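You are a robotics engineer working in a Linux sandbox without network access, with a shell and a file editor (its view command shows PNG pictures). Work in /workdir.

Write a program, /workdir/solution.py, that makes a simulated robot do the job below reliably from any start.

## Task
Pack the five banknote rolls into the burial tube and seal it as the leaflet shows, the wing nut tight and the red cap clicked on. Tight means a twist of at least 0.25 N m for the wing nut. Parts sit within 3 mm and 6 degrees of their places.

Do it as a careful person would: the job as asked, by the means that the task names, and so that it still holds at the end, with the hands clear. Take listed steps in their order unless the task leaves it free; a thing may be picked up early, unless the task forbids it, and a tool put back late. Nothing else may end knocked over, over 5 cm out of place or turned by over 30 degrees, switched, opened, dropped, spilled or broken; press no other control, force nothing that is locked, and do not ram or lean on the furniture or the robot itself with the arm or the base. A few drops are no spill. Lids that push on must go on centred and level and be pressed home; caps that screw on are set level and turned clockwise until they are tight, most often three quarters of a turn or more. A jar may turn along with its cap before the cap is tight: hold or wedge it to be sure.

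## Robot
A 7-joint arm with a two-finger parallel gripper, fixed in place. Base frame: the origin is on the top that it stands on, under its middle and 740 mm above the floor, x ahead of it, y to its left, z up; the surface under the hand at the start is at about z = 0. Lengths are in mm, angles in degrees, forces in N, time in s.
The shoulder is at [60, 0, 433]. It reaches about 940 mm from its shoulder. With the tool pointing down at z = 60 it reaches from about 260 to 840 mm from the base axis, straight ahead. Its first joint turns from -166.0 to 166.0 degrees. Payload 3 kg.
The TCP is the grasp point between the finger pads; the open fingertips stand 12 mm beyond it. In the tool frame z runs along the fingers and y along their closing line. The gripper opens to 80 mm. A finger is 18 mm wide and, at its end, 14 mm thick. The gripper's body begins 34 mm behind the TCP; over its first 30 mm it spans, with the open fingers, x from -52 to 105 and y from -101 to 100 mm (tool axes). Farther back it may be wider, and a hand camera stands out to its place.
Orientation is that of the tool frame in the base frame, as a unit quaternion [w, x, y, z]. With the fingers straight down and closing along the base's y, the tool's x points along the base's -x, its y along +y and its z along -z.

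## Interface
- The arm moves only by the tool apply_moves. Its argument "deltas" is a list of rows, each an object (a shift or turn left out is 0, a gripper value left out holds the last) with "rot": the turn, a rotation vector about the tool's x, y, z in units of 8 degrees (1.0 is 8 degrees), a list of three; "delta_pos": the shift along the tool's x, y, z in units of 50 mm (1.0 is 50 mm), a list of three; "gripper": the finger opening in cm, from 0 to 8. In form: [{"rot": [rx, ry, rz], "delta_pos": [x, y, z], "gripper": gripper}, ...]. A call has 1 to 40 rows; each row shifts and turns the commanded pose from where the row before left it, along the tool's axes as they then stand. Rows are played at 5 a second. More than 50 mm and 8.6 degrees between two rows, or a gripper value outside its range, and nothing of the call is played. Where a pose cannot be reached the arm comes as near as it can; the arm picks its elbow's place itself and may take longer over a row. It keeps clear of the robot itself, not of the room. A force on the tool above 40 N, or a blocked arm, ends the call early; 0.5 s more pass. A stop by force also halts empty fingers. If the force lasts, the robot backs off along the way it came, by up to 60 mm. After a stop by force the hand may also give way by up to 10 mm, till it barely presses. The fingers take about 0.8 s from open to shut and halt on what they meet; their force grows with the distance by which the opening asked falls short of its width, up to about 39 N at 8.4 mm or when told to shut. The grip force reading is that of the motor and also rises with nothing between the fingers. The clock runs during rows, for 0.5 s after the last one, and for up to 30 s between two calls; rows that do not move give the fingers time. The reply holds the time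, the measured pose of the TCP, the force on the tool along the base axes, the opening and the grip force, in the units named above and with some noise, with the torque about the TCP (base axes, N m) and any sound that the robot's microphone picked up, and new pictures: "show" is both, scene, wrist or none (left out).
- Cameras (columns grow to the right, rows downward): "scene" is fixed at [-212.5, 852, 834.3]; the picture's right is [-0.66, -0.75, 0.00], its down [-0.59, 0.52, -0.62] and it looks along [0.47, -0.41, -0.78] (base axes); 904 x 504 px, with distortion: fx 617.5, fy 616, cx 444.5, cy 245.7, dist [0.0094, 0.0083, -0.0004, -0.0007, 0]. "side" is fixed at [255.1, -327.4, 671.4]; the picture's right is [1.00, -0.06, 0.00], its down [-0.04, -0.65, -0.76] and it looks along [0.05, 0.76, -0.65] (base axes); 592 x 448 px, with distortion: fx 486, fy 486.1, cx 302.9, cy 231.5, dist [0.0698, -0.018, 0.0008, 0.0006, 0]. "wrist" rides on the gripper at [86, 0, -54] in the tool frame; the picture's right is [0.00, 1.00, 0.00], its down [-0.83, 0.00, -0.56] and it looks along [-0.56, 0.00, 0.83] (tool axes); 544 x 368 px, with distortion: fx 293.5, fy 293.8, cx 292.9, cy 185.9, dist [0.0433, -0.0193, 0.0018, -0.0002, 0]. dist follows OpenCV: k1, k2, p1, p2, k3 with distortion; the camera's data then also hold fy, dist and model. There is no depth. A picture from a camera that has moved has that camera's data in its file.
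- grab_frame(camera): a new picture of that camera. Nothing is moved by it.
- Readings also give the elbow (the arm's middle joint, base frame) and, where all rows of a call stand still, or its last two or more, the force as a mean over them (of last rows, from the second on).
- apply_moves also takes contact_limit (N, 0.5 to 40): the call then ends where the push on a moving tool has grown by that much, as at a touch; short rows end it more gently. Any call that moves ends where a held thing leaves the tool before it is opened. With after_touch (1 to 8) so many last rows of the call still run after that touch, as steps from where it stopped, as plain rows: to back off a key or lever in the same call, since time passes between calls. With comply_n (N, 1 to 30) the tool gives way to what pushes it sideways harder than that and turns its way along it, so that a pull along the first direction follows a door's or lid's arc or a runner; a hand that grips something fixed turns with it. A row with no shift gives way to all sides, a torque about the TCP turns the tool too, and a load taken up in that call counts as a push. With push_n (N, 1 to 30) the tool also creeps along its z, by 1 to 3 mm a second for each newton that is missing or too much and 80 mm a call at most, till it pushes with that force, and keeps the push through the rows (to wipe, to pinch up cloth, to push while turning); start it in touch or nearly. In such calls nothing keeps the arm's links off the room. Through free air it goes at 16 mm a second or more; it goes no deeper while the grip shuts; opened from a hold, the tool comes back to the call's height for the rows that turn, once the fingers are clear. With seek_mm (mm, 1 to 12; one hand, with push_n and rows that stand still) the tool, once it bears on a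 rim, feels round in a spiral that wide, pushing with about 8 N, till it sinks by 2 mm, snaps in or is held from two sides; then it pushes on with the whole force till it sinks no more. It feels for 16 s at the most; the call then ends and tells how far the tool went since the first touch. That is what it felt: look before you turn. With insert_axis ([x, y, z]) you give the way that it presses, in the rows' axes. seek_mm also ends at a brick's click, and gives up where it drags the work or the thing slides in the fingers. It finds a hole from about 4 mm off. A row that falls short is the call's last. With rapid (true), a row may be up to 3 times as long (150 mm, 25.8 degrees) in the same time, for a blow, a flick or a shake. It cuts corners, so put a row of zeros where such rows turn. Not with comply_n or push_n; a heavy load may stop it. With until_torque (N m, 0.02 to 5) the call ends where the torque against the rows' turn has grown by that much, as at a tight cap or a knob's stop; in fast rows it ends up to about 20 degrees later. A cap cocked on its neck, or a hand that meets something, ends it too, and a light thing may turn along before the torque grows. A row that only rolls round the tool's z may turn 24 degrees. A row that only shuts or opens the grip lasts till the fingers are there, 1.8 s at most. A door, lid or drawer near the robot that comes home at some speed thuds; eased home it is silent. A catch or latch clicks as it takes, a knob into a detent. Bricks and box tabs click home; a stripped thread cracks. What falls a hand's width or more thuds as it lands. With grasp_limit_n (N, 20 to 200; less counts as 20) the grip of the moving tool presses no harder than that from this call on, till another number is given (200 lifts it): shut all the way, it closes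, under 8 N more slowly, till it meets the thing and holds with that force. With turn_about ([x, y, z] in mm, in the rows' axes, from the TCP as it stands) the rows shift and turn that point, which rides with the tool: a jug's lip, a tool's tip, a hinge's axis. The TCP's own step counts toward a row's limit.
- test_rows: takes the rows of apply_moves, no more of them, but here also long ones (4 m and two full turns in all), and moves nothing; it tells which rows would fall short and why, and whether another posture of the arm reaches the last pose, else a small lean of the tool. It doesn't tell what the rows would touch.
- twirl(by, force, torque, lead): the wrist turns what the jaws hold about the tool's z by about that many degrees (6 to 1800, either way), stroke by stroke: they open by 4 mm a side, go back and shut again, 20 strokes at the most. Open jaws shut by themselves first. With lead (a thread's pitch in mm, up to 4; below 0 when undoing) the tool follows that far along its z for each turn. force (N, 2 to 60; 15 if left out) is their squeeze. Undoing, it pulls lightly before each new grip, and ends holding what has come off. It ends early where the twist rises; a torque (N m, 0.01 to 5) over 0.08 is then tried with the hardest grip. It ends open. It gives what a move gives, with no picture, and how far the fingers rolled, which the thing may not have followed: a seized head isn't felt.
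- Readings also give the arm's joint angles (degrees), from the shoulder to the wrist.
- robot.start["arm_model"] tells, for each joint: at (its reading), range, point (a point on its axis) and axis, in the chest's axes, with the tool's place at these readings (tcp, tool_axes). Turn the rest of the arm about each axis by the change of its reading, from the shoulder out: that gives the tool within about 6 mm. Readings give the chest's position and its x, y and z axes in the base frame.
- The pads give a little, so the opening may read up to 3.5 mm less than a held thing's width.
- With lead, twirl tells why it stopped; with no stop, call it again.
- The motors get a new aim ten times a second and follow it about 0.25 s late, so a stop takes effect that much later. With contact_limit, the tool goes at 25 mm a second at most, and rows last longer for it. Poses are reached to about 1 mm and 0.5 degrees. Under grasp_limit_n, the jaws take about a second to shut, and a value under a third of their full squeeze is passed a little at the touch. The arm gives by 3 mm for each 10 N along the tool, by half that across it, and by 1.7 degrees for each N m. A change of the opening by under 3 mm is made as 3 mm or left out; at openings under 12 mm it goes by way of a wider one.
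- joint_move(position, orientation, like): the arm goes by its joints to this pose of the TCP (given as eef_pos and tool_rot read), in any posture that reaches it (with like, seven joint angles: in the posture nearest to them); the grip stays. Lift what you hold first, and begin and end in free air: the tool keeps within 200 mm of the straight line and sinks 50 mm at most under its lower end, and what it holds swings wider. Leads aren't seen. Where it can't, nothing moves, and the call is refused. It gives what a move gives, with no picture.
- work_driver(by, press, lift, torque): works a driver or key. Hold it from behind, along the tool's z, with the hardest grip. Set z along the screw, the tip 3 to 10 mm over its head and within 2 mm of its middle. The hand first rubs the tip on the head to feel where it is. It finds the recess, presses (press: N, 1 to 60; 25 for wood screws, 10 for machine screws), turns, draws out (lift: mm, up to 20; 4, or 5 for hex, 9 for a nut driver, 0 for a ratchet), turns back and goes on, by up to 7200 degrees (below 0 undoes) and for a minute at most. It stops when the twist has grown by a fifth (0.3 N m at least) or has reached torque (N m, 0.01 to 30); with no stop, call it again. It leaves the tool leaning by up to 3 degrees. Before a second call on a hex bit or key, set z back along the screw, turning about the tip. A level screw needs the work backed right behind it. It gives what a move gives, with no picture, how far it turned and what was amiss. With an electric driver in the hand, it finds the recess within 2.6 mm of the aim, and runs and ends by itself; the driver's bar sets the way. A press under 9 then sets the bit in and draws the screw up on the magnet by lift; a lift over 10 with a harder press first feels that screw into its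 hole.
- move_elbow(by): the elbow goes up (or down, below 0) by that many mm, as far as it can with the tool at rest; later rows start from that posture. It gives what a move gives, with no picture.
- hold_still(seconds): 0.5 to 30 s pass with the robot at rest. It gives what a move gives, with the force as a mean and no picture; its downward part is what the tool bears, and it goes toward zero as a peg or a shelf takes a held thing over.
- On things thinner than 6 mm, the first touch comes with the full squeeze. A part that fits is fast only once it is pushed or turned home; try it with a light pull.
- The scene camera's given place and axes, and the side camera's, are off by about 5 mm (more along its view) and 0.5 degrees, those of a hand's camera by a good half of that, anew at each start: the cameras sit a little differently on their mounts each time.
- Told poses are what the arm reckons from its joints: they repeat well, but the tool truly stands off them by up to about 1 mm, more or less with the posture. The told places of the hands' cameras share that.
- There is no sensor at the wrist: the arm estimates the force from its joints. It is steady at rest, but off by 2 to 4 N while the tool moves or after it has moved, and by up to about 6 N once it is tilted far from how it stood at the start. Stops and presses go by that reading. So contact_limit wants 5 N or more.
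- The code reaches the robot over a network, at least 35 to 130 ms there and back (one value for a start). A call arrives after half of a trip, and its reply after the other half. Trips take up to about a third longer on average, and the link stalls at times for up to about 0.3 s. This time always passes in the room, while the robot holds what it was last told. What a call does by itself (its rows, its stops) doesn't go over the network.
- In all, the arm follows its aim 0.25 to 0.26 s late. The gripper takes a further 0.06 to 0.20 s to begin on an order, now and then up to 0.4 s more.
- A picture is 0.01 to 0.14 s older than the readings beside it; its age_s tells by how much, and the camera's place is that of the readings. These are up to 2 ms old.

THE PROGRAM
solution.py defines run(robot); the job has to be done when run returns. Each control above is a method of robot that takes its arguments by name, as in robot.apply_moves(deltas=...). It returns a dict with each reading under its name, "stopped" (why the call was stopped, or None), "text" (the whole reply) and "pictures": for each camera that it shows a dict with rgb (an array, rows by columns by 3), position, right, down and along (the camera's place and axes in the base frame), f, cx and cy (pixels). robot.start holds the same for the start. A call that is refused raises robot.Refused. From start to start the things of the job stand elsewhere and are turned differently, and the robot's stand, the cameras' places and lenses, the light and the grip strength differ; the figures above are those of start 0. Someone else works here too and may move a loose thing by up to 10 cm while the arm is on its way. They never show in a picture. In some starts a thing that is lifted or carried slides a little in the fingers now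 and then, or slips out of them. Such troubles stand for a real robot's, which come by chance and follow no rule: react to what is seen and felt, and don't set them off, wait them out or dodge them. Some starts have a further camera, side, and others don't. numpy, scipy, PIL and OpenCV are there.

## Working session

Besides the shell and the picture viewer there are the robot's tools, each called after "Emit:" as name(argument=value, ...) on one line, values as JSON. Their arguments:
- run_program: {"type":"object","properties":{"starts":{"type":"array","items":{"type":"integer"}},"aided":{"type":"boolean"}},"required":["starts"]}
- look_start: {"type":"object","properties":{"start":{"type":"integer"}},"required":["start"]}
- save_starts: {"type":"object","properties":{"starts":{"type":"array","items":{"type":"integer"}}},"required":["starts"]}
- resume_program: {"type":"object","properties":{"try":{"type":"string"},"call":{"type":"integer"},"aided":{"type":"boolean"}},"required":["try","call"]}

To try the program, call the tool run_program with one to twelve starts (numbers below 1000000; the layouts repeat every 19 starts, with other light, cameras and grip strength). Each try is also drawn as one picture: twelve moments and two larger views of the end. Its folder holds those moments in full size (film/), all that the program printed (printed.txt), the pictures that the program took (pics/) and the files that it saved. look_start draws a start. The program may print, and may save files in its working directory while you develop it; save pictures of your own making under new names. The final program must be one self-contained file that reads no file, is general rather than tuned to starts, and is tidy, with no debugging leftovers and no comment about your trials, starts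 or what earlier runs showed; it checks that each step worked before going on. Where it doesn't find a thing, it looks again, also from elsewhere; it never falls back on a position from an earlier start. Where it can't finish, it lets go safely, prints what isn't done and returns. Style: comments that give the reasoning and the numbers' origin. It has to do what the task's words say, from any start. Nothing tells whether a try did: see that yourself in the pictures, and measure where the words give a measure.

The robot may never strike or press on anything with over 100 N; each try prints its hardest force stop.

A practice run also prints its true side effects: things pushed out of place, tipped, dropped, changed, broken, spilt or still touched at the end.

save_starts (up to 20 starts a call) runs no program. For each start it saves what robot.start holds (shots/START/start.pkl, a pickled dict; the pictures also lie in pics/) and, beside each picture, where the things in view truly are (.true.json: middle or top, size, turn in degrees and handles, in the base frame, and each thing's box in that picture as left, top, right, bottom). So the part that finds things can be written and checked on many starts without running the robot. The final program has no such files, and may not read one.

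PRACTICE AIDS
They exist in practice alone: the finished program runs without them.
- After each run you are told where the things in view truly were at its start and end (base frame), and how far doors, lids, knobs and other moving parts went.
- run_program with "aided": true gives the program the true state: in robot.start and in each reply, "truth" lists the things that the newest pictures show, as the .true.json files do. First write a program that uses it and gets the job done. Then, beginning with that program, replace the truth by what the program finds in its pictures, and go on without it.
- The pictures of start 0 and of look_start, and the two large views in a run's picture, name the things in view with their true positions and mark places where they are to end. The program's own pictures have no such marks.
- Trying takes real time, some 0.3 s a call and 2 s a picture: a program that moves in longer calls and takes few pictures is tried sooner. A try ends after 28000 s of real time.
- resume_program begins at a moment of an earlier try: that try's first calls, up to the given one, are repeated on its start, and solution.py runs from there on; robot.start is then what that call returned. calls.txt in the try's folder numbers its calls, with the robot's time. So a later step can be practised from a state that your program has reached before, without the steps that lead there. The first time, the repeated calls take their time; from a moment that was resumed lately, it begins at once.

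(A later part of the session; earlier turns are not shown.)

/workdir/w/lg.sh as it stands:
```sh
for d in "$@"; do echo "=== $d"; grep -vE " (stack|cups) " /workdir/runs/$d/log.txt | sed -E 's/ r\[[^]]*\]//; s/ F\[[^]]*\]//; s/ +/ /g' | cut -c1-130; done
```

Emit:
run_program(starts=[212,213,214,215,216,217,218,219], aided=true)

```text
start 212: the program ran to its end; ended at 161 s after 67 calls; force stops 0; side effects: none; picture: runs/042_start212/film.png
truly, at the start (base frame, mm): seal ring middle [388.0, 210.0, 17.0], turned -90.0 degrees; drying puck middle [236.0, 10.0, 15.0], turned -41.0 degrees; roll carrier middle [240.0, 220.0, 32.0], turned -90.0 degrees; orange banknote roll middle [509.0, 302.0, 12.0], turned 90.0 degrees; orange banknote roll middle [357.0, 386.0, 41.0], turned -147.0 degrees; orange banknote roll middle [294.0, 370.0, 41.0], turned -90.0 degrees; orange banknote roll middle [180.0, 371.0, 41.0], turned 57.0 degrees; orange banknote roll middle [240.0, 393.0, 41.0], turned 44.0 degrees; drain pipe middle [388.0, -110.0, 63.0], turned -90.0 degrees; tube lid middle [240.0, -125.0, 24.0], turned -90.0 degrees; sealing washer middle [290.0, -297.0, 13.0], turned -118.0 degrees; wing nut middle [197.0, -329.0, 8.0], turned 13.0 degrees; rod cap middle [433.0, -293.0, 16.0], turned 170.0 degrees
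truly, at the end (base frame, mm): seal ring middle [348.0, 51.0, 21.0], turned -133.0 degrees; drying puck middle [426.0, -38.0, 19.0], turned 84.0 degrees; roll carrier middle [240.0, 220.0, 32.0], turned -90.0 degrees; orange banknote roll middle [509.0, 302.0, 12.0], turned 90.0 degrees; orange banknote roll middle [357.0, 386.0, 41.0], turned -147.0 degrees; orange banknote roll middle [294.0, 370.0, 41.0], turned -90.0 degrees; orange banknote roll middle [180.0, 371.0, 41.0], turned 57.0 degrees; orange banknote roll middle [240.0, 393.0, 41.0], turned 44.0 degrees; drain pipe middle [389.0, -112.0, 63.0], turned -91.0 degrees; tube lid middle [240.0, -125.0, 24.0], turned -90.0 degrees; sealing washer middle [290.0, -297.0, 13.0], turned -118.0 degrees; wing nut middle [197.0, -329.0, 8.0], turned 13.0 degrees; rod cap middle [433.0, -294.0, 15.0], turned -108.0 degrees; burial tube leaflet middle [583.0, 50.0, 133.0], turned -90.0 degrees; tube foot middle [348.0, 50.0, 101.0], turned -90.0 degrees; green parts board middle [318.0, 50.0, 8.0], turned -90.0 degrees
   #27 SOUND ['heard: thud']
DROP ring in travel 0.94 #28 at [314.  94. 239.]
   #44 SOUND ['heard: thud']
DROP puck in travel 0.36 #45 at [414.  -6. 222.]
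Trouble with the puck: let go on purpose.
Trouble with the puck: the hand finds no way to put the puck in its place.
Trouble with the puck: the hand finds no way to put the puck in its place.
Trouble with the puck: the hand finds no way to put the puck in its place.
Stopped: gave up on the puck. Not done: put the puck on, put the carrier on, put the roll on, put the roll on, put the roll on, put the roll on, put the roll on, check the carrier, put the pipe on, put the lid on, put the washer on, put the nut on, tighten the nut, put the cap on, click the cap home.

start 213: the program ran to its end; ended at 1338 s after 528 calls; force stops 0; side effects: none; picture: runs/042_start213/film.png
truly, at the start (base frame, mm): seal ring middle [388.0, 160.0, 17.0], turned -90.0 degrees; drying puck middle [226.0, -51.0, 15.0], turned 175.0 degrees; roll carrier middle [240.0, 170.0, 32.0], turned -90.0 degrees; orange banknote roll middle [286.0, 392.0, 12.0], turned -8.0 degrees; orange banknote roll middle [373.0, 295.0, 41.0], turned -90.0 degrees; orange banknote roll middle [318.0, 295.0, 41.0], turned -90.0 degrees; orange banknote roll middle [361.0, 349.0, 41.0], turned -147.0 degrees; orange banknote roll middle [377.0, 398.0, 12.0], turned 2.0 degrees; drain pipe middle [375.0, -185.0, 63.0], turned 9.0 degrees; tube lid middle [240.0, -175.0, 24.0], turned -90.0 degrees; sealing washer middle [387.0, -295.0, 13.0], turned -113.0 degrees; wing nut middle [495.0, -330.0, 9.0], turned 85.0 degrees; rod cap middle [209.0, -385.0, 7.0], turned -1.0 degrees; burial tube leaflet middle [583.0, 0.0, 133.0], turned -90.0 degrees; tube foot middle [348.0, 0.0, 101.0], turned -90.0 degrees
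truly, at the end (base frame, mm): seal ring middle [348.0, 0.0, 21.0], turned -151.0 degrees; drying puck middle [348.0, 1.0, 39.0], turned -156.0 degrees; roll carrier middle [347.0, 1.0, 70.0], turned -90.0 degrees; orange banknote roll middle [358.0, 33.0, 83.0], turned -153.0 degrees; orange banknote roll middle [318.0, 21.0, 83.0], turned -8.0 degrees; orange banknote roll middle [359.0, -33.0, 83.0], turned -161.0 degrees; orange banknote roll middle [319.0, -20.0, 83.0], turned 77.0 degrees; orange banknote roll middle [383.0, 0.0, 83.0], turned 78.0 degrees; drain pipe middle [347.0, 0.0, 79.0], turned 36.0 degrees; tube lid middle [299.0, -219.0, 24.0], turned 29.0 degrees; sealing washer middle [387.0, -295.0, 13.0], turned -113.0 degrees; wing nut middle [495.0, -330.0, 9.0], turned 85.0 degrees; rod cap middle [209.0, -385.0, 7.0], turned -1.0 degrees; tube foot middle [348.0, 1.0, 101.0], turned -90.0 degrees; burial tube leaflet middle [583.0, 0.0, 133.0], turned -90.0 degrees; green parts board middle [318.0, 0.0, 8.0], turned -90.0 degrees
   #234 SOUND ['heard: thud']
DROP pipe in travel 0.86 #235 at [342. -54. 321.]
DROP lid in lift #247 at [ 243. -178.  168.]
Trouble with the lid: let go on purpose.
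DROP lid in travel 0.63 #264 at [339. -54. 267.]
Trouble with the lid: let go on purpose.
The lid is not on the table; it may have got to its place after all.
The lid is not yet as it should be.
The lid is not on the table; it may have got to its place after all.
The lid is not yet as it should be.
The lid is not on the table; it may have got to its place after all.
The lid is not yet as it should be.
Stopped: gave up on the lid. Not done: put the lid on, put the washer on, put the nut on, tighten the nut, put the cap on, click the cap home.

start 214: the program ran to its end; ended at 944 s after 363 calls; force stops 0; side effects: none; picture: runs/042_start214/film.png
truly, at the start (base frame, mm): seal ring middle [387.0, -161.0, 17.0], turned -135.0 degrees; drying puck middle [221.0, -122.0, 15.0], turned -139.0 degrees; roll carrier middle [290.0, -50.0, 32.0], turned -135.0 degrees; orange banknote roll middle [503.0, -141.0, 41.0], turned 40.0 degrees; orange banknote roll middle [520.0, 45.0, 12.0], turned 136.0 degrees; orange banknote roll middle [602.0, -133.0, 12.0], turned -131.0 degrees; orange banknote roll middle [393.0, 90.0, 41.0], turned -39.0 degrees; orange banknote roll middle [516.0, -41.0, 41.0], turned -118.0 degrees; drain pipe middle [175.0, -368.0, 63.0], turned 38.0 degrees; tube lid middle [46.0, -293.0, 24.0], turned -135.0 degrees; sealing washer middle [-116.0, -397.0, 9.0], turned 60.0 degrees; wing nut middle [98.0, -551.0, 19.0], turned 125.0 degrees; rod cap middle [13.0, -504.0, 16.0], turned -154.0 degrees; burial tube leaflet middle [412.0, -412.0, 133.0], turned -135.0 degrees; tube foot middle [246.0, -246.0, 101.0], turned -135.0 degrees; green parts board middle [225.0, -225.0, 8.0], turned -135.0 degrees
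truly, at the end (base frame, mm): seal ring middle [246.0, -245.0, 21.0], turned 156.0 degrees; drying puck middle [247.0, -245.0, 39.0], turned -33.0 degrees; roll carrier middle [246.0, -245.0, 70.0], turned 156.0 degrees; orange banknote roll middle [277.0, -227.0, 83.0], turned 99.0 degrees; orange banknote roll middle [227.0, -289.0, 90.0], turned 105.0 degrees; orange banknote roll middle [-51.0, -414.0, 20.0], turned 102.0 degrees; orange banknote roll middle [239.0, -211.0, 83.0], turned -2.0 degrees; orange banknote roll middle [211.0, -242.0, 83.0], turned 110.0 degrees; drain pipe middle [174.0, -371.0, 63.0], turned 38.0 degrees; tube lid middle [46.0, -293.0, 24.0], turned -135.0 degrees; wing nut middle [98.0, -551.0, 19.0], turned 125.0 degrees; rod cap middle [13.0, -502.0, 15.0], turned 120.0 degrees; tube foot middle [246.0, -245.0, 101.0], turned -135.0 degrees; green parts board middle [225.0, -225.0, 8.0], turned -135.0 degrees
DROP ring in lift #25 at [ 354. -116.  150.]
Trouble with the ring: let go on purpose.
Trouble with the ring: the hand did not arrive (stopped in row 7: the held thing left the tool; the commanded pose is now the measured one).
Trouble with the puck: no clear way for the arm.
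   #83 SOUND ['heard: thud']
DROP puck in travel 0.68 #84 at [  22. -421.  162.]
Trouble with the puck: let go on purpose.
DROP carrier in travel 0.50 #121 at [ 275. -198.  276.]
Trouble with the carrier: let go on purpose.
   #225 SOUND ['heard: thud']
DROP roll in travel 0.99 #226 at [ 229. -281.  258.]
The roll is not yet as it should be.
   #245 SOUND ['heard: thud']
DROP roll in travel 0.26 #246 at [ 412. -340.  612.]
Trouble with the roll: let go on purpose.
   #271 SOUND ['heard: thud']
DROP roll in travel 0.21 #272 at [ 505. -196.  277.]
Trouble with the roll: let go on purpose.
DROP roll in lift #289 at [ 521. -185.  140.]
Trouble with the roll: let go on purpose.
   #304 SOUND ['heard: thud']
Trouble with the roll: the hand did not arrive (stopped in row 8: the held thing left the tool; the commanded pose is now the measured one).
Trouble with the roll: the roll slid off beside its place.
Trouble with the roll: the roll is not seen in the hand.
Stopped: seven attempts with the roll failed. Not done: put the roll on, put the roll on, check the carrier, put the pipe on, put the lid on, put the washer on, put the nut on, tighten the nut, put the cap on, click the cap home.

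start 215: the program ran to its end; ended at 1144 s after 378 calls; force stops 0; side effects: none; picture: runs/042_start215/film.png
truly, at the start (base frame, mm): seal ring middle [388.0, 210.0, 17.0], turned -90.0 degrees; drying puck middle [218.0, 120.0, 15.0], turned -90.0 degrees; roll carrier middle [240.0, 220.0, 32.0], turned -90.0 degrees; orange banknote roll middle [465.0, 385.0, 41.0], turned 9.0 degrees; orange banknote roll middle [373.0, 345.0, 41.0], turned -90.0 degrees; orange banknote roll middle [320.0, 382.0, 41.0], turned 22.0 degrees; orange banknote roll middle [262.0, 377.0, 41.0], turned 33.0 degrees; orange banknote roll middle [170.0, 345.0, 41.0], turned 18.0 degrees; drain pipe middle [388.0, -121.0, 63.0], turned -139.0 degrees; tube lid middle [240.0, -125.0, 24.0], turned -90.0 degrees; sealing washer middle [262.0, -305.0, 11.0], turned 112.0 degrees; wing nut middle [441.0, -285.0, 19.0], turned 178.0 degrees; rod cap middle [317.0, -297.0, 15.0], turned 17.0 degrees; burial tube leaflet middle [583.0, 50.0, 133.0], turned -90.0 degrees; tube foot middle [348.0, 50.0, 101.0], turned -90.0 degrees; green parts board middle [318.0, 50.0, 8.0], turned -90.0 degrees
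truly, at the end (base frame, mm): seal ring middle [348.0, 50.0, 21.0], turned 163.0 degrees; drying puck middle [347.0, 50.0, 39.0], turned -112.0 degrees; roll carrier middle [347.0, 49.0, 70.0], turned -88.0 degrees; orange banknote roll middle [359.0, 17.0, 83.0], turned -55.0 degrees; orange banknote roll middle [320.0, 28.0, 83.0], turned 139.0 degrees; orange banknote roll middle [400.0, -93.0, 41.0], turned -65.0 degrees; orange banknote roll middle [318.0, 69.0, 83.0], turned 128.0 degrees; orange banknote roll middle [357.0, 83.0, 83.0], turned 128.0 degrees; drain pipe middle [388.0, -121.0, 63.0], turned -139.0 degrees; tube lid middle [240.0, -125.0, 24.0], turned -90.0 degrees; sealing washer middle [262.0, -305.0, 11.0], turned 112.0 degrees; wing nut middle [441.0, -285.0, 19.0], turned 178.0 degrees; rod cap middle [317.0, -297.0, 15.0], turned 17.0 degrees; tube foot middle [347.0, 50.0, 101.0], turned -90.0 degrees; burial tube leaflet middle [583.0, 50.0, 133.0], turned -90.0 degrees; green parts board middle [318.0, 50.0, 8.0], turned -90.0 degrees
   #26 SOUND ['heard: thud']
DROP ring in travel 0.53 #27 at [334. 123. 259.]
Trouble with the ring: let go on purpose.
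DROP puck in lift #60 at [222. 123. 155.]
Trouble with the puck: let go on purpose.
   #115 SOUND ['heard: thud']
DROP carrier in travel 0.19 #116 at [311. 145. 256.]
Trouble with the carrier: let go on purpose.
   #148 SOUND ['heard: thud']
DROP roll in lift #149 at [376. 349. 190.]
Trouble with the roll: let go on purpose.
Trouble with the roll: no clear way for the arm.
Trouble with the roll: no clear way for the arm.
   #219 SOUND ['heard: thud']
DROP roll in travel 0.62 #220 at [320.  25. 295.]
The roll is not yet as it should be.
   #237 SOUND ['heard: thud']
DROP roll in travel 0.75 #238 at [251. 263. 196.]
   #250 SOUND ['heard: thud']
DROP roll in travel 0.62 #251 at [ 348. -166.  239.]
Trouble with the roll: let go on purpose.
Trouble with the roll: a roll is beyond the hand's reach.
Trouble with the roll: a roll is beyond the hand's reach.
Trouble with the roll: a roll is beyond the hand's reach.
Stopped: gave up on the roll. Not done: put the roll on, check the carrier, put the pipe on, put the lid on, put the washer on, put the nut on, tighten the nut, put the cap on, click the cap home.

start 216: the program ran to its end; ended at 1394 s after 556 calls; force stops 0; side effects: none; picture: runs/042_start216/film.png
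truly, at the start (base frame, mm): seal ring middle [388.0, 560.0, 17.0], turned -90.0 degrees; drying puck middle [233.0, 464.0, 15.0], turned -40.0 degrees; roll carrier middle [240.0, 570.0, 32.0], turned -90.0 degrees; orange banknote roll middle [425.0, 729.0, 41.0], turned 170.0 degrees; orange banknote roll middle [455.0, 661.0, 41.0], turned -3.0 degrees; orange banknote roll middle [295.0, 737.0, 41.0], turned 123.0 degrees; orange banknote roll middle [132.0, 699.0, 12.0], turned -91.0 degrees; orange banknote roll middle [215.0, 801.0, 12.0], turned 0.0 degrees; drain pipe middle [388.0, 240.0, 63.0], turned -90.0 degrees; tube lid middle [240.0, 225.0, 24.0], turned -90.0 degrees; sealing washer middle [386.0, 47.0, 11.0], turned 30.0 degrees; wing nut middle [450.0, 39.0, 14.0], turned -110.0 degrees; rod cap middle [293.0, 60.0, 16.0], turned -101.0 degrees; burial tube leaflet middle [583.0, 400.0, 133.0], turned -90.0 degrees
truly, at the end (base frame, mm): seal ring middle [349.0, 400.0, 21.0], turned -103.0 degrees; drying puck middle [349.0, 401.0, 39.0], turned -17.0 degrees; roll carrier middle [348.0, 401.0, 70.0], turned -90.0 degrees; orange banknote roll middle [320.0, 422.0, 83.0], turned 31.0 degrees; orange banknote roll middle [319.0, 381.0, 83.0], turned 180.0 degrees; orange banknote roll middle [359.0, 368.0, 83.0], turned -164.0 degrees; orange banknote roll middle [383.0, 401.0, 83.0], turned 20.0 degrees; orange banknote roll middle [359.0, 435.0, 83.0], turned 15.0 degrees; drain pipe middle [348.0, 401.0, 79.0], turned 137.0 degrees; tube lid middle [242.0, 228.0, 24.0], turned 22.0 degrees; sealing washer middle [386.0, 47.0, 11.0], turned 30.0 degrees; wing nut middle [450.0, 39.0, 14.0], turned -110.0 degrees; rod cap middle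 [294.0, 60.0, 15.0], turned -26.0 degrees; tube foot middle [348.0, 400.0, 101.0], turned -90.0 degrees; burial tube leaflet middle [585.0, 401.0, 133.0], turned -89.0 degrees; green parts board middle [318.0, 400.0, 8.0], turned -90.0 degrees
Trouble with the roll: the roll is not where it was.
Trouble with the roll: the roll is not where it was.
   #235 SOUND ['heard: thud']
DROP pipe in travel 0.36 #236 at [411. 332. 400.]
Trouble with the pipe: let go on purpose.
The pipe is not yet as it should be.
DROP lid in travel 0.40 #297 at [329. 364. 263.]
Trouble with the lid: let go on purpose.
One place was not looked at: no place to look from.
The lid is not on the table; it may have got to its place after all.
The lid is not yet as it should be.
One place was not looked at: no place to look from.
The lid is not on the table; it may have got to its place after all.
The lid is not yet as it should be.
One place was not looked at: no place to look from.
The lid is not on the table; it may have got to its place after all.
The lid is not yet as it should be.
Stopped: gave up on the lid. Not done: put the lid on, put the washer on, put the nut on, tighten the nut, put the cap on, click the cap home.

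start 217: the program ran to its end; ended at 2401 s after 800 calls; force stops 0; side effects: tube pipe was dropped, not set down; tube lid was dropped, not set down; picture: runs/042_start217/film.png
truly, at the start (base frame, mm): seal ring middle [388.0, 460.0, 17.0], turned -90.0 degrees; drying puck middle [218.0, 370.0, 15.0], turned -90.0 degrees; roll carrier middle [240.0, 470.0, 32.0], turned -90.0 degrees; orange banknote roll middle [124.0, 622.0, 12.0], turned 91.0 degrees; orange banknote roll middle [508.0, 554.0, 12.0], turned -92.0 degrees; orange banknote roll middle [370.0, 649.0, 41.0], turned 121.0 degrees; orange banknote roll middle [300.0, 643.0, 41.0], turned -22.0 degrees; orange banknote roll middle [478.0, 660.0, 33.0], turned 29.0 degrees; drain pipe middle [388.0, 140.0, 63.0], turned -90.0 degrees; tube lid middle [240.0, 125.0, 24.0], turned -90.0 degrees; sealing washer middle [370.0, 5.0, 13.0], turned 134.0 degrees; wing nut middle [442.0, 52.0, 19.0], turned 3.0 degrees; rod cap middle [349.0, -49.0, 16.0], turned -1.0 degrees; tube foot middle [348.0, 300.0, 101.0], turned -90.0 degrees; green parts board middle [318.0, 300.0, 8.0], turned -90.0 degrees; burial tube leaflet middle [583.0, 300.0, 133.0], turned -90.0 degrees
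truly, at the end (base frame, mm): seal ring middle [348.0, 301.0, 21.0], turned -119.0 degrees; drying puck middle [347.0, 300.0, 39.0], turned -108.0 degrees; roll carrier middle [348.0, 299.0, 70.0], turned -90.0 degrees; orange banknote roll middle [383.0, 299.0, 83.0], turned 138.0 degrees; orange banknote roll middle [358.0, 333.0, 83.0], turned 138.0 degrees; orange banknote roll middle [319.0, 279.0, 83.0], turned 41.0 degrees; orange banknote roll middle [358.0, 266.0, 83.0], turned 117.0 degrees; orange banknote roll middle [319.0, 319.0, 83.0], turned -128.0 degrees; drain pipe middle [348.0, 300.0, 79.0], turned -78.0 degrees; tube lid middle [248.0, 97.0, 24.0], turned -73.0 degrees; sealing washer middle [370.0, 5.0, 13.0], turned 135.0 degrees; wing nut middle [442.0, 52.0, 19.0], turned 3.0 degrees; rod cap middle [349.0, -48.0, 16.0], turned 89.0 degrees; tube foot middle [348.0, 300.0, 101.0], turned -90.0 degrees; green parts board middle [318.0, 300.0, 8.0], turned -90.0 degrees; burial tube leaflet middle [583.0, 300.0, 133.0], turned -90.0 degrees
Trouble with the carrier: the hand did not arrive (stopped in row 7: the held thing left the tool; the commanded pose is now the measured one).
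   #96 SOUND ['heard: thud']
Trouble with the roll: the arm was stopped on its way (the held thing left the tool; the commanded pose is now the measured one).
Trouble with the roll: the hand did not arrive (stopped in row 7: the held thing left the tool; the commanded pose is now the measured one).
   #291 SOUND ['heard: thud']
DROP pipe in travel 0.75 #292 at [406. 225. 340.]
Trouble with the pipe: let go on purpose.
The pipe is not on the table; it may have got to its place after all.
   #483 SOUND ['heard: thud']
DROP lid in travel 0.14 #484 at [333. 257. 263.]
Trouble with the lid: let go on purpose.
DROP lid in travel 0.57 #502 at [351. 298. 247.]
The lid is not yet as it should be.
The lid is not on the table; it may have got to its place after all.
The lid is not yet as it should be.
The lid is not on the table; it may have got to its place after all.
The lid is not yet as it should be.
The lid is not on the table; it may have got to its place after all.
The lid is not yet as it should be.
Stopped: gave up on the lid. Not done: put the lid on, put the washer on, put the nut on, tighten the nut, put the cap on, click the cap home.

start 218: the program ran to its end; ended at 229 s after 96 calls; force stops 0; side effects: none; picture: runs/042_start218/film.png
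truly, at the start (base frame, mm): seal ring middle [388.0, 160.0, 17.0], turned -90.0 degrees; drying puck middle [218.0, 70.0, 15.0], turned -90.0 degrees; roll carrier middle [240.0, 170.0, 32.0], turned -90.0 degrees; orange banknote roll middle [367.0, 341.0, 41.0], turned 82.0 degrees; orange banknote roll middle [191.0, 340.0, 41.0], turned 172.0 degrees; orange banknote roll middle [448.0, 342.0, 41.0], turned -77.0 degrees; orange banknote roll middle [312.0, 400.0, 12.0], turned 177.0 degrees; orange banknote roll middle [208.0, 295.0, 41.0], turned -90.0 degrees; drain pipe middle [395.0, -186.0, 63.0], turned 11.0 degrees; tube lid middle [240.0, -175.0, 24.0], turned -90.0 degrees; sealing washer middle [313.0, -338.0, 13.0], turned -41.0 degrees; wing nut middle [366.0, -327.0, 19.0], turned 89.0 degrees; rod cap middle [466.0, -304.0, 16.0], turned 128.0 degrees
truly, at the end (base frame, mm): seal ring middle [348.0, 1.0, 21.0], turned 173.0 degrees; drying puck middle [230.0, 51.0, 15.0], turned -5.0 degrees; roll carrier middle [240.0, 170.0, 32.0], turned -90.0 degrees; orange banknote roll middle [367.0, 341.0, 41.0], turned 82.0 degrees; orange banknote roll middle [191.0, 340.0, 41.0], turned 172.0 degrees; orange banknote roll middle [448.0, 342.0, 41.0], turned -77.0 degrees; orange banknote roll middle [312.0, 400.0, 12.0], turned 177.0 degrees; orange banknote roll middle [208.0, 295.0, 41.0], turned -90.0 degrees; drain pipe middle [395.0, -186.0, 63.0], turned 11.0 degrees; tube lid middle [240.0, -175.0, 24.0], turned -90.0 degrees; sealing washer middle [313.0, -338.0, 13.0], turned -41.0 degrees; wing nut middle [366.0, -327.0, 19.0], turned 89.0 degrees; rod cap middle [467.0, -303.0, 15.0], turned 38.0 degrees; tube foot middle [348.0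, 0.0, 101.0], turned -90.0 degrees; green parts board middle [318.0, 0.0, 8.0], turned -90.0 degrees; burial tube leaflet middle [583.0, 0.0, 133.0], turned -90.0 degrees
   #26 SOUND ['heard: thud']
DROP ring in travel 0.14 #27 at [333.  73. 259.]
Trouble with the ring: let go on purpose.
   #63 SOUND ['heard: thud']
DROP puck in travel 0.61 #64 at [292.  50. 228.]
Trouble with the puck: let go on purpose.
Trouble with the puck: the hand finds no way to put the puck in its place.
Trouble with the puck: the hand finds no way to put the puck in its place.
Trouble with the puck: the hand finds no way to put the puck in its place.
Stopped: gave up on the puck. Not done: put the puck on, put the carrier on, put the roll on, put the roll on, put the roll on, put the roll on, put the roll on, check the carrier, put the pipe on, put the lid on, put the washer on, put the nut on, tighten the nut, put the cap on, click the cap home.

start 219: the program ran to its end; ended at 1346 s after 633 calls; force stops 0; side effects: tube lid was dropped, not set down; tube pipe was dropped, not set down; picture: runs/042_start219/film.png
truly, at the start (base frame, mm): seal ring middle [458.0, -91.0, 17.0], turned -135.0 degrees; drying puck middle [247.0, -79.0, 15.0], turned -154.0 degrees; roll carrier middle [361.0, 21.0, 32.0], turned -135.0 degrees; orange banknote roll middle [681.0, 22.0, 12.0], turned 134.0 degrees; orange banknote roll middle [532.0, 49.0, 41.0], turned -78.0 degrees; orange banknote roll middle [598.0, 29.0, 41.0], turned 97.0 degrees; orange banknote roll middle [593.0, 106.0, 12.0], turned -44.0 degrees; orange banknote roll middle [470.0, 152.0, 41.0], turned 124.0 degrees; drain pipe middle [232.0, -317.0, 63.0], turned -135.0 degrees; tube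 lid middle [117.0, -223.0, 24.0], turned -135.0 degrees; sealing washer middle [134.0, -458.0, 13.0], turned -147.0 degrees; wing nut middle [-24.0, -297.0, 19.0], turned 8.0 degrees; rod cap middle [60.0, -373.0, 16.0], turned 163.0 degrees; tube foot middle [317.0, -175.0, 101.0], turned -135.0 degrees; green parts board middle [296.0, -154.0, 8.0], turned -135.0 degrees; burial tube leaflet middle [483.0, -341.0, 133.0], turned -135.0 degrees
truly, at the end (base frame, mm): seal ring middle [317.0, -176.0, 21.0], turned -179.0 degrees; drying puck middle [316.0, -176.0, 39.0], turned -167.0 degrees; roll carrier middle [316.0, -176.0, 70.0], turned -137.0 degrees; orange banknote roll middle [340.0, -202.0, 83.0], turned -120.0 degrees; orange banknote roll middle [313.0, -141.0, 83.0], turned -47.0 degrees; orange banknote roll middle [299.0, -207.0, 83.0], turned 12.0 degrees; orange banknote roll middle [348.0, -161.0, 83.0], turned 69.0 degrees; drain pipe middle [317.0, -175.0, 79.0], turned 150.0 degrees; tube lid middle [317.0, -176.0, 140.0], turned 0.0 degrees; sealing washer middle [317.0, -176.0, 160.0], turned 135.0 degrees; wing nut middle [317.0, -175.0, 176.0], turned 33.0 degrees; rod cap middle [317.0, -175.0, 197.0], turned -105.0 degrees; tube foot middle [317.0, -175.0, 101.0], turned -136.0 degrees; green parts board middle [296.0, -154.0, 8.0], turned -135.0 degrees; burial tube leaflet middle [483.0, -341.0, 133.0], turned -135.0 degrees
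DROP pipe in travel 0.47 #220 at [ 259. -242.  343.]
Trouble with the pipe: let go on purpose.
   #257 SOUND ['heard: thud']
DROP lid in travel 0.15 #258 at [ 272. -207.  264.]
Trouble with the lid: let go on purpose.
DROP lid in travel 0.66 #277 at [ 320. -177.  247.]
The lid is not yet as it should be.
DROP washer in travel 0.97 #324 at [ 317. -176.  230.]
The washer is not yet as it should be.
DROP washer in lift #347 at [ 286. -272.  151.]
Trouble with the washer: let go on purpose.
DROP nut in lift #416 at [ -24. -299.  155.]
Trouble with the nut: let go on purpose.
   #432 SOUND ['heard: thud']
DROP nut in travel 0.19 #433 at [ 211. -274.  238.]
Trouble with the nut: let go on purpose.
The nut resists with 0.57 N m.
   #580 SOUND ['heard: thud']
DROP cap in travel 0.39 #581 at [ 249. -222.  250.]
Trouble with the cap: let go on purpose.
DROP cap in lift #598 at [ 193. -265.  151.]
Trouble with the cap: let go on purpose.
   #628 SOUND ['heard: snap']
The cap has clicked.
The tube is packed and sealed.
```

```bash
cd /workdir; ls; ls w; wc -l src/*; sh w/lg.sh 042_start218 | tail -60
```

```text
pics
runs
shots
solution.py
src
start0
w
base.py
build.py
cam.py
cases.pkl
cases.py
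d1.py
d2.py
d3.py
dev.py
drop.py
drops.py
e1.py
e10.py
e11.py
e12.py
e13.py
e14.py
e2.py
e3.py
e4.py
e5.py
e6.py
e7.py
e8.py
e9.py
ed.py
emb.py
emb2.py
final_026.py
final_033.py
kin.py
l0.png
l1.png
l2.png
l3.png
lg.sh
lib.py
lint.py
m.png
m2.png
meas.py
mock.py
mos.py
o1.txt
o2.txt
odd.pkl
off.py
p1.py
pm.py
po.py
pr.py
r1.py
r2.py
sc0.png
sc12.png
sc16.png
sc4.png
sc8.png
src_017
src_019
src_023
src_024
src_026
src_033
src_042
state.py
strokes.py
t1.py
t10.py
t11.py
t12.py
t13.py
t14.py
t15.py
t16.py
t17.py
t18.py
t19.py
t2.py
t20.py
t21.py
t22.py
t23.py
t24.py
t25.py
t26.py
t27.py
t28.py
t29.py
t3.py
t30.py
t31.py
t32.py
t33.py
t34.py
t35.py
t36.py
t37.py
t38.py
t39.py
t4.py
t40.py
t41.py
t42.py
t43.py
t44.py
t45.py
t46.py
t47.py
t48.py
t49.py
t5.py
t50.py
t51.py
t52.py
t53.py
t54.py
t55.py
t56.py
t57.py
t58.py
t59.py
t6.py
t7.py
t8.py
t9.py
tr.py
yaw.py
   306 src/a_geo.py
    60 src/b_parts.py
   302 src/c_arm.py
   214 src/d_eye.py
   331 src/e_find.py
   250 src/f_bench.py
   219 src/g_plan.py
   195 src/h_hand.py
   469 src/i_job.py
  2346 total
=== 042_start218
#16 23s calibrated p[344.6 -3.3 261.5] w80.1 g0.1 miss=0.2 foot=[np.float64(0.49), np.float64(0.47), np.float64(0.47)]
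#16 23s plan ring p[344.6 -3.3 261.5] w80.1 g0.1 take=16.89 leave=18.69 lean=43 w=6.0
#18 56s relocated ring d[0.1 0.3 0. ] E[-0. 0.2 0. ] t0/0 merit=0.38 sights=0.85
#20 57s relocated ring d[0. 0.1 0. ] E[-0. 0.4 0. ] t0/0 merit=0.38 sights=0.72
#23 62s gripped p[334.5 172.3 26.5] w5.2 g28.8 off[ 0.2 -0.5 -0.5] 
 #26 SOUND ['heard: thud']
DROP ring in travel 0.14 #27 at [333. 73. 259.]
Trouble with the ring: let go on purpose.
 TRUE ring [394.0, 111.0, 18.0] tilt 3 yaw -102.0
== backed off at call 29
#31 72s examined ring d[25.7 83.7 -1.2] E[ 0.2 2.8 -7. ] t0/3 merit=0.39
#33 78s examined ring d[25.7 81.3 5.7] E[ 0.2 0.4 -0.1] t3/3 merit=0.4
#33 78s plan ring p[448.6 59.9 207.4] w0.0 g22.7 take=27.98 leave=20.94 lean=47 w=6.0
#35 95s relocated ring d[-0.4 0.3 0.2] E[-0.3 0.7 0.1] t3/3 merit=0.4 sights=0.77
#37 97s relocated ring d[ 0.1 0. -0.3] E[-0.2 0.7 -0.1] t3/3 merit=0.44 sights=0.64
 TRUE ring [393.0, 113.0, 19.0] tilt 3 yaw -101.0
#40 101s gripped p[339.8 99.7 28.1] w5.2 g28.3 off[-0.3 -0. 0.2] 
#44 107s in hand ring d[1.4 0.7 1.7] E[0.5 0.5 0.5] t1/0 merit=0.43
#46 109s in hand ring d[ 0.2 -0.2 -0.1] E[0.2 0.2 1. ] t1/0 merit=0.46
#48 118s lowered p[330.7 52.8 50.2] w5.2 g28.9 off[ 0.1 0.5 20.9] lift=19.92
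 TRUE ring [348.0, 1.0, 21.0] tilt 0 yaw 173.0
#51 123s placed ring d[ 0.8 -0.5 0.2] E[ 0.8 -1.4 0.2] t0/0 merit=0.49 sights=0.86 free=0.48 dz=-0.89 tilt=7.18
== ring at call 51
#51 123s plan puck p[331. 52.6 240.4] w80.1 g0.0 take=41.58 leave=34.78 lean=38 w=54.0
#54 128s relocated puck d[-0.1 0.3 0. ] E[0.2 0.3 0. ] t0/0 merit=0.52 sights=1.0
#56 130s relocated puck d[-0.1 0.1 0. ] E[0.1 0.3 0. ] t0/0 merit=0.54 sights=1.0
#59 135s gripped p[222. 72.6 27.9] w52.8 g28.9 off[-0.1 -0.1 -0.1] 
 #63 SOUND ['heard: thud']
DROP puck in travel 0.61 #64 at [292. 50. 228.]
Trouble with the puck: let go on purpose.
 TRUE puck [230.0, 51.0, 15.0] tilt 180 yaw -5.0
== backed off at call 66
#68 147s examined puck d[-57.5 3.7 -0.5] E[-0. 0.2 0. ] t0/180 merit=0.52
#68 147s ends puck d[0. 0. 0.] E[-0. 0.2 0. ] t180/180 clear=0.584449291229248
#71 155s examined puck d[-57.5 3.7 -0.5] E[-0.1 0.2 0. ] t180/180 merit=0.55
#71 155s ends puck d[0. 0. 0.] E[-0.1 0.2 0. ] t180/180 clear=1.123226523399353
Trouble with the puck: the hand finds no way to put the puck in its place.
== backed off at call 73
#75 165s examined puck d[ 0.1 -0. 0. ] E[-0. 0.2 0. ] t0/180 merit=0.56
#75 165s ends puck d[0. 0. 0.] E[-0. 0.2 0. ] t180/180 clear=0.5043511390686035
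#79 178s examined puck d[-0.1 0. 0. ] E[-0.2 0.2 0. ] t180/180 merit=0.55
#79 178s ends puck d[0. 0. 0.] E[-0.2 0.2 0. ] t180/180 clear=0.8126487731933594
#81 184s examined puck d[-0. 0.2 -0. ] E[-0.1 0.4 0. ] t0/180 merit=0.55
#81 184s ends puck d[0. 0. 0.] E[-0.1 0.4 0. ] t180/180 clear=1.0391758680343628
Trouble with the puck: the hand finds no way to put the puck in its place.
== backed off at call 83
#86 201s examined puck d[ 0. -0.5 0. ] E[-0.1 -0.2 0. ] t0/180 merit=0.52
#86 201s ends puck d[0. 0. 0.] E[-0.1 -0.2 0. ] t180/180 clear=0.5888966917991638
#91 212s examined puck d[-0.1 -0.4 -0. ] E[-0.2 -0.1 0. ] t0/180 merit=0.53
#91 212s ends puck d[0. 0. 0.] E[-0.2 -0.1 0. ] t180/180 clear=0.7030247449874878
#93 219s examined puck d[-0. -0.2 -0. ] E[-0.2 0.1 0. ] t0/180 merit=0.54
#93 219s ends puck d[0. 0. 0.] E[-0.2 0.1 0. ] t180/180 clear=0.891576886177063
Trouble with the puck: the hand finds no way to put the puck in its place.
== backed off at call 95
== gave up at call 95
Stopped: gave up on the puck. Not done: put the puck on, put the carrier on, put the roll on, put the roll on, put the roll on, pu
```

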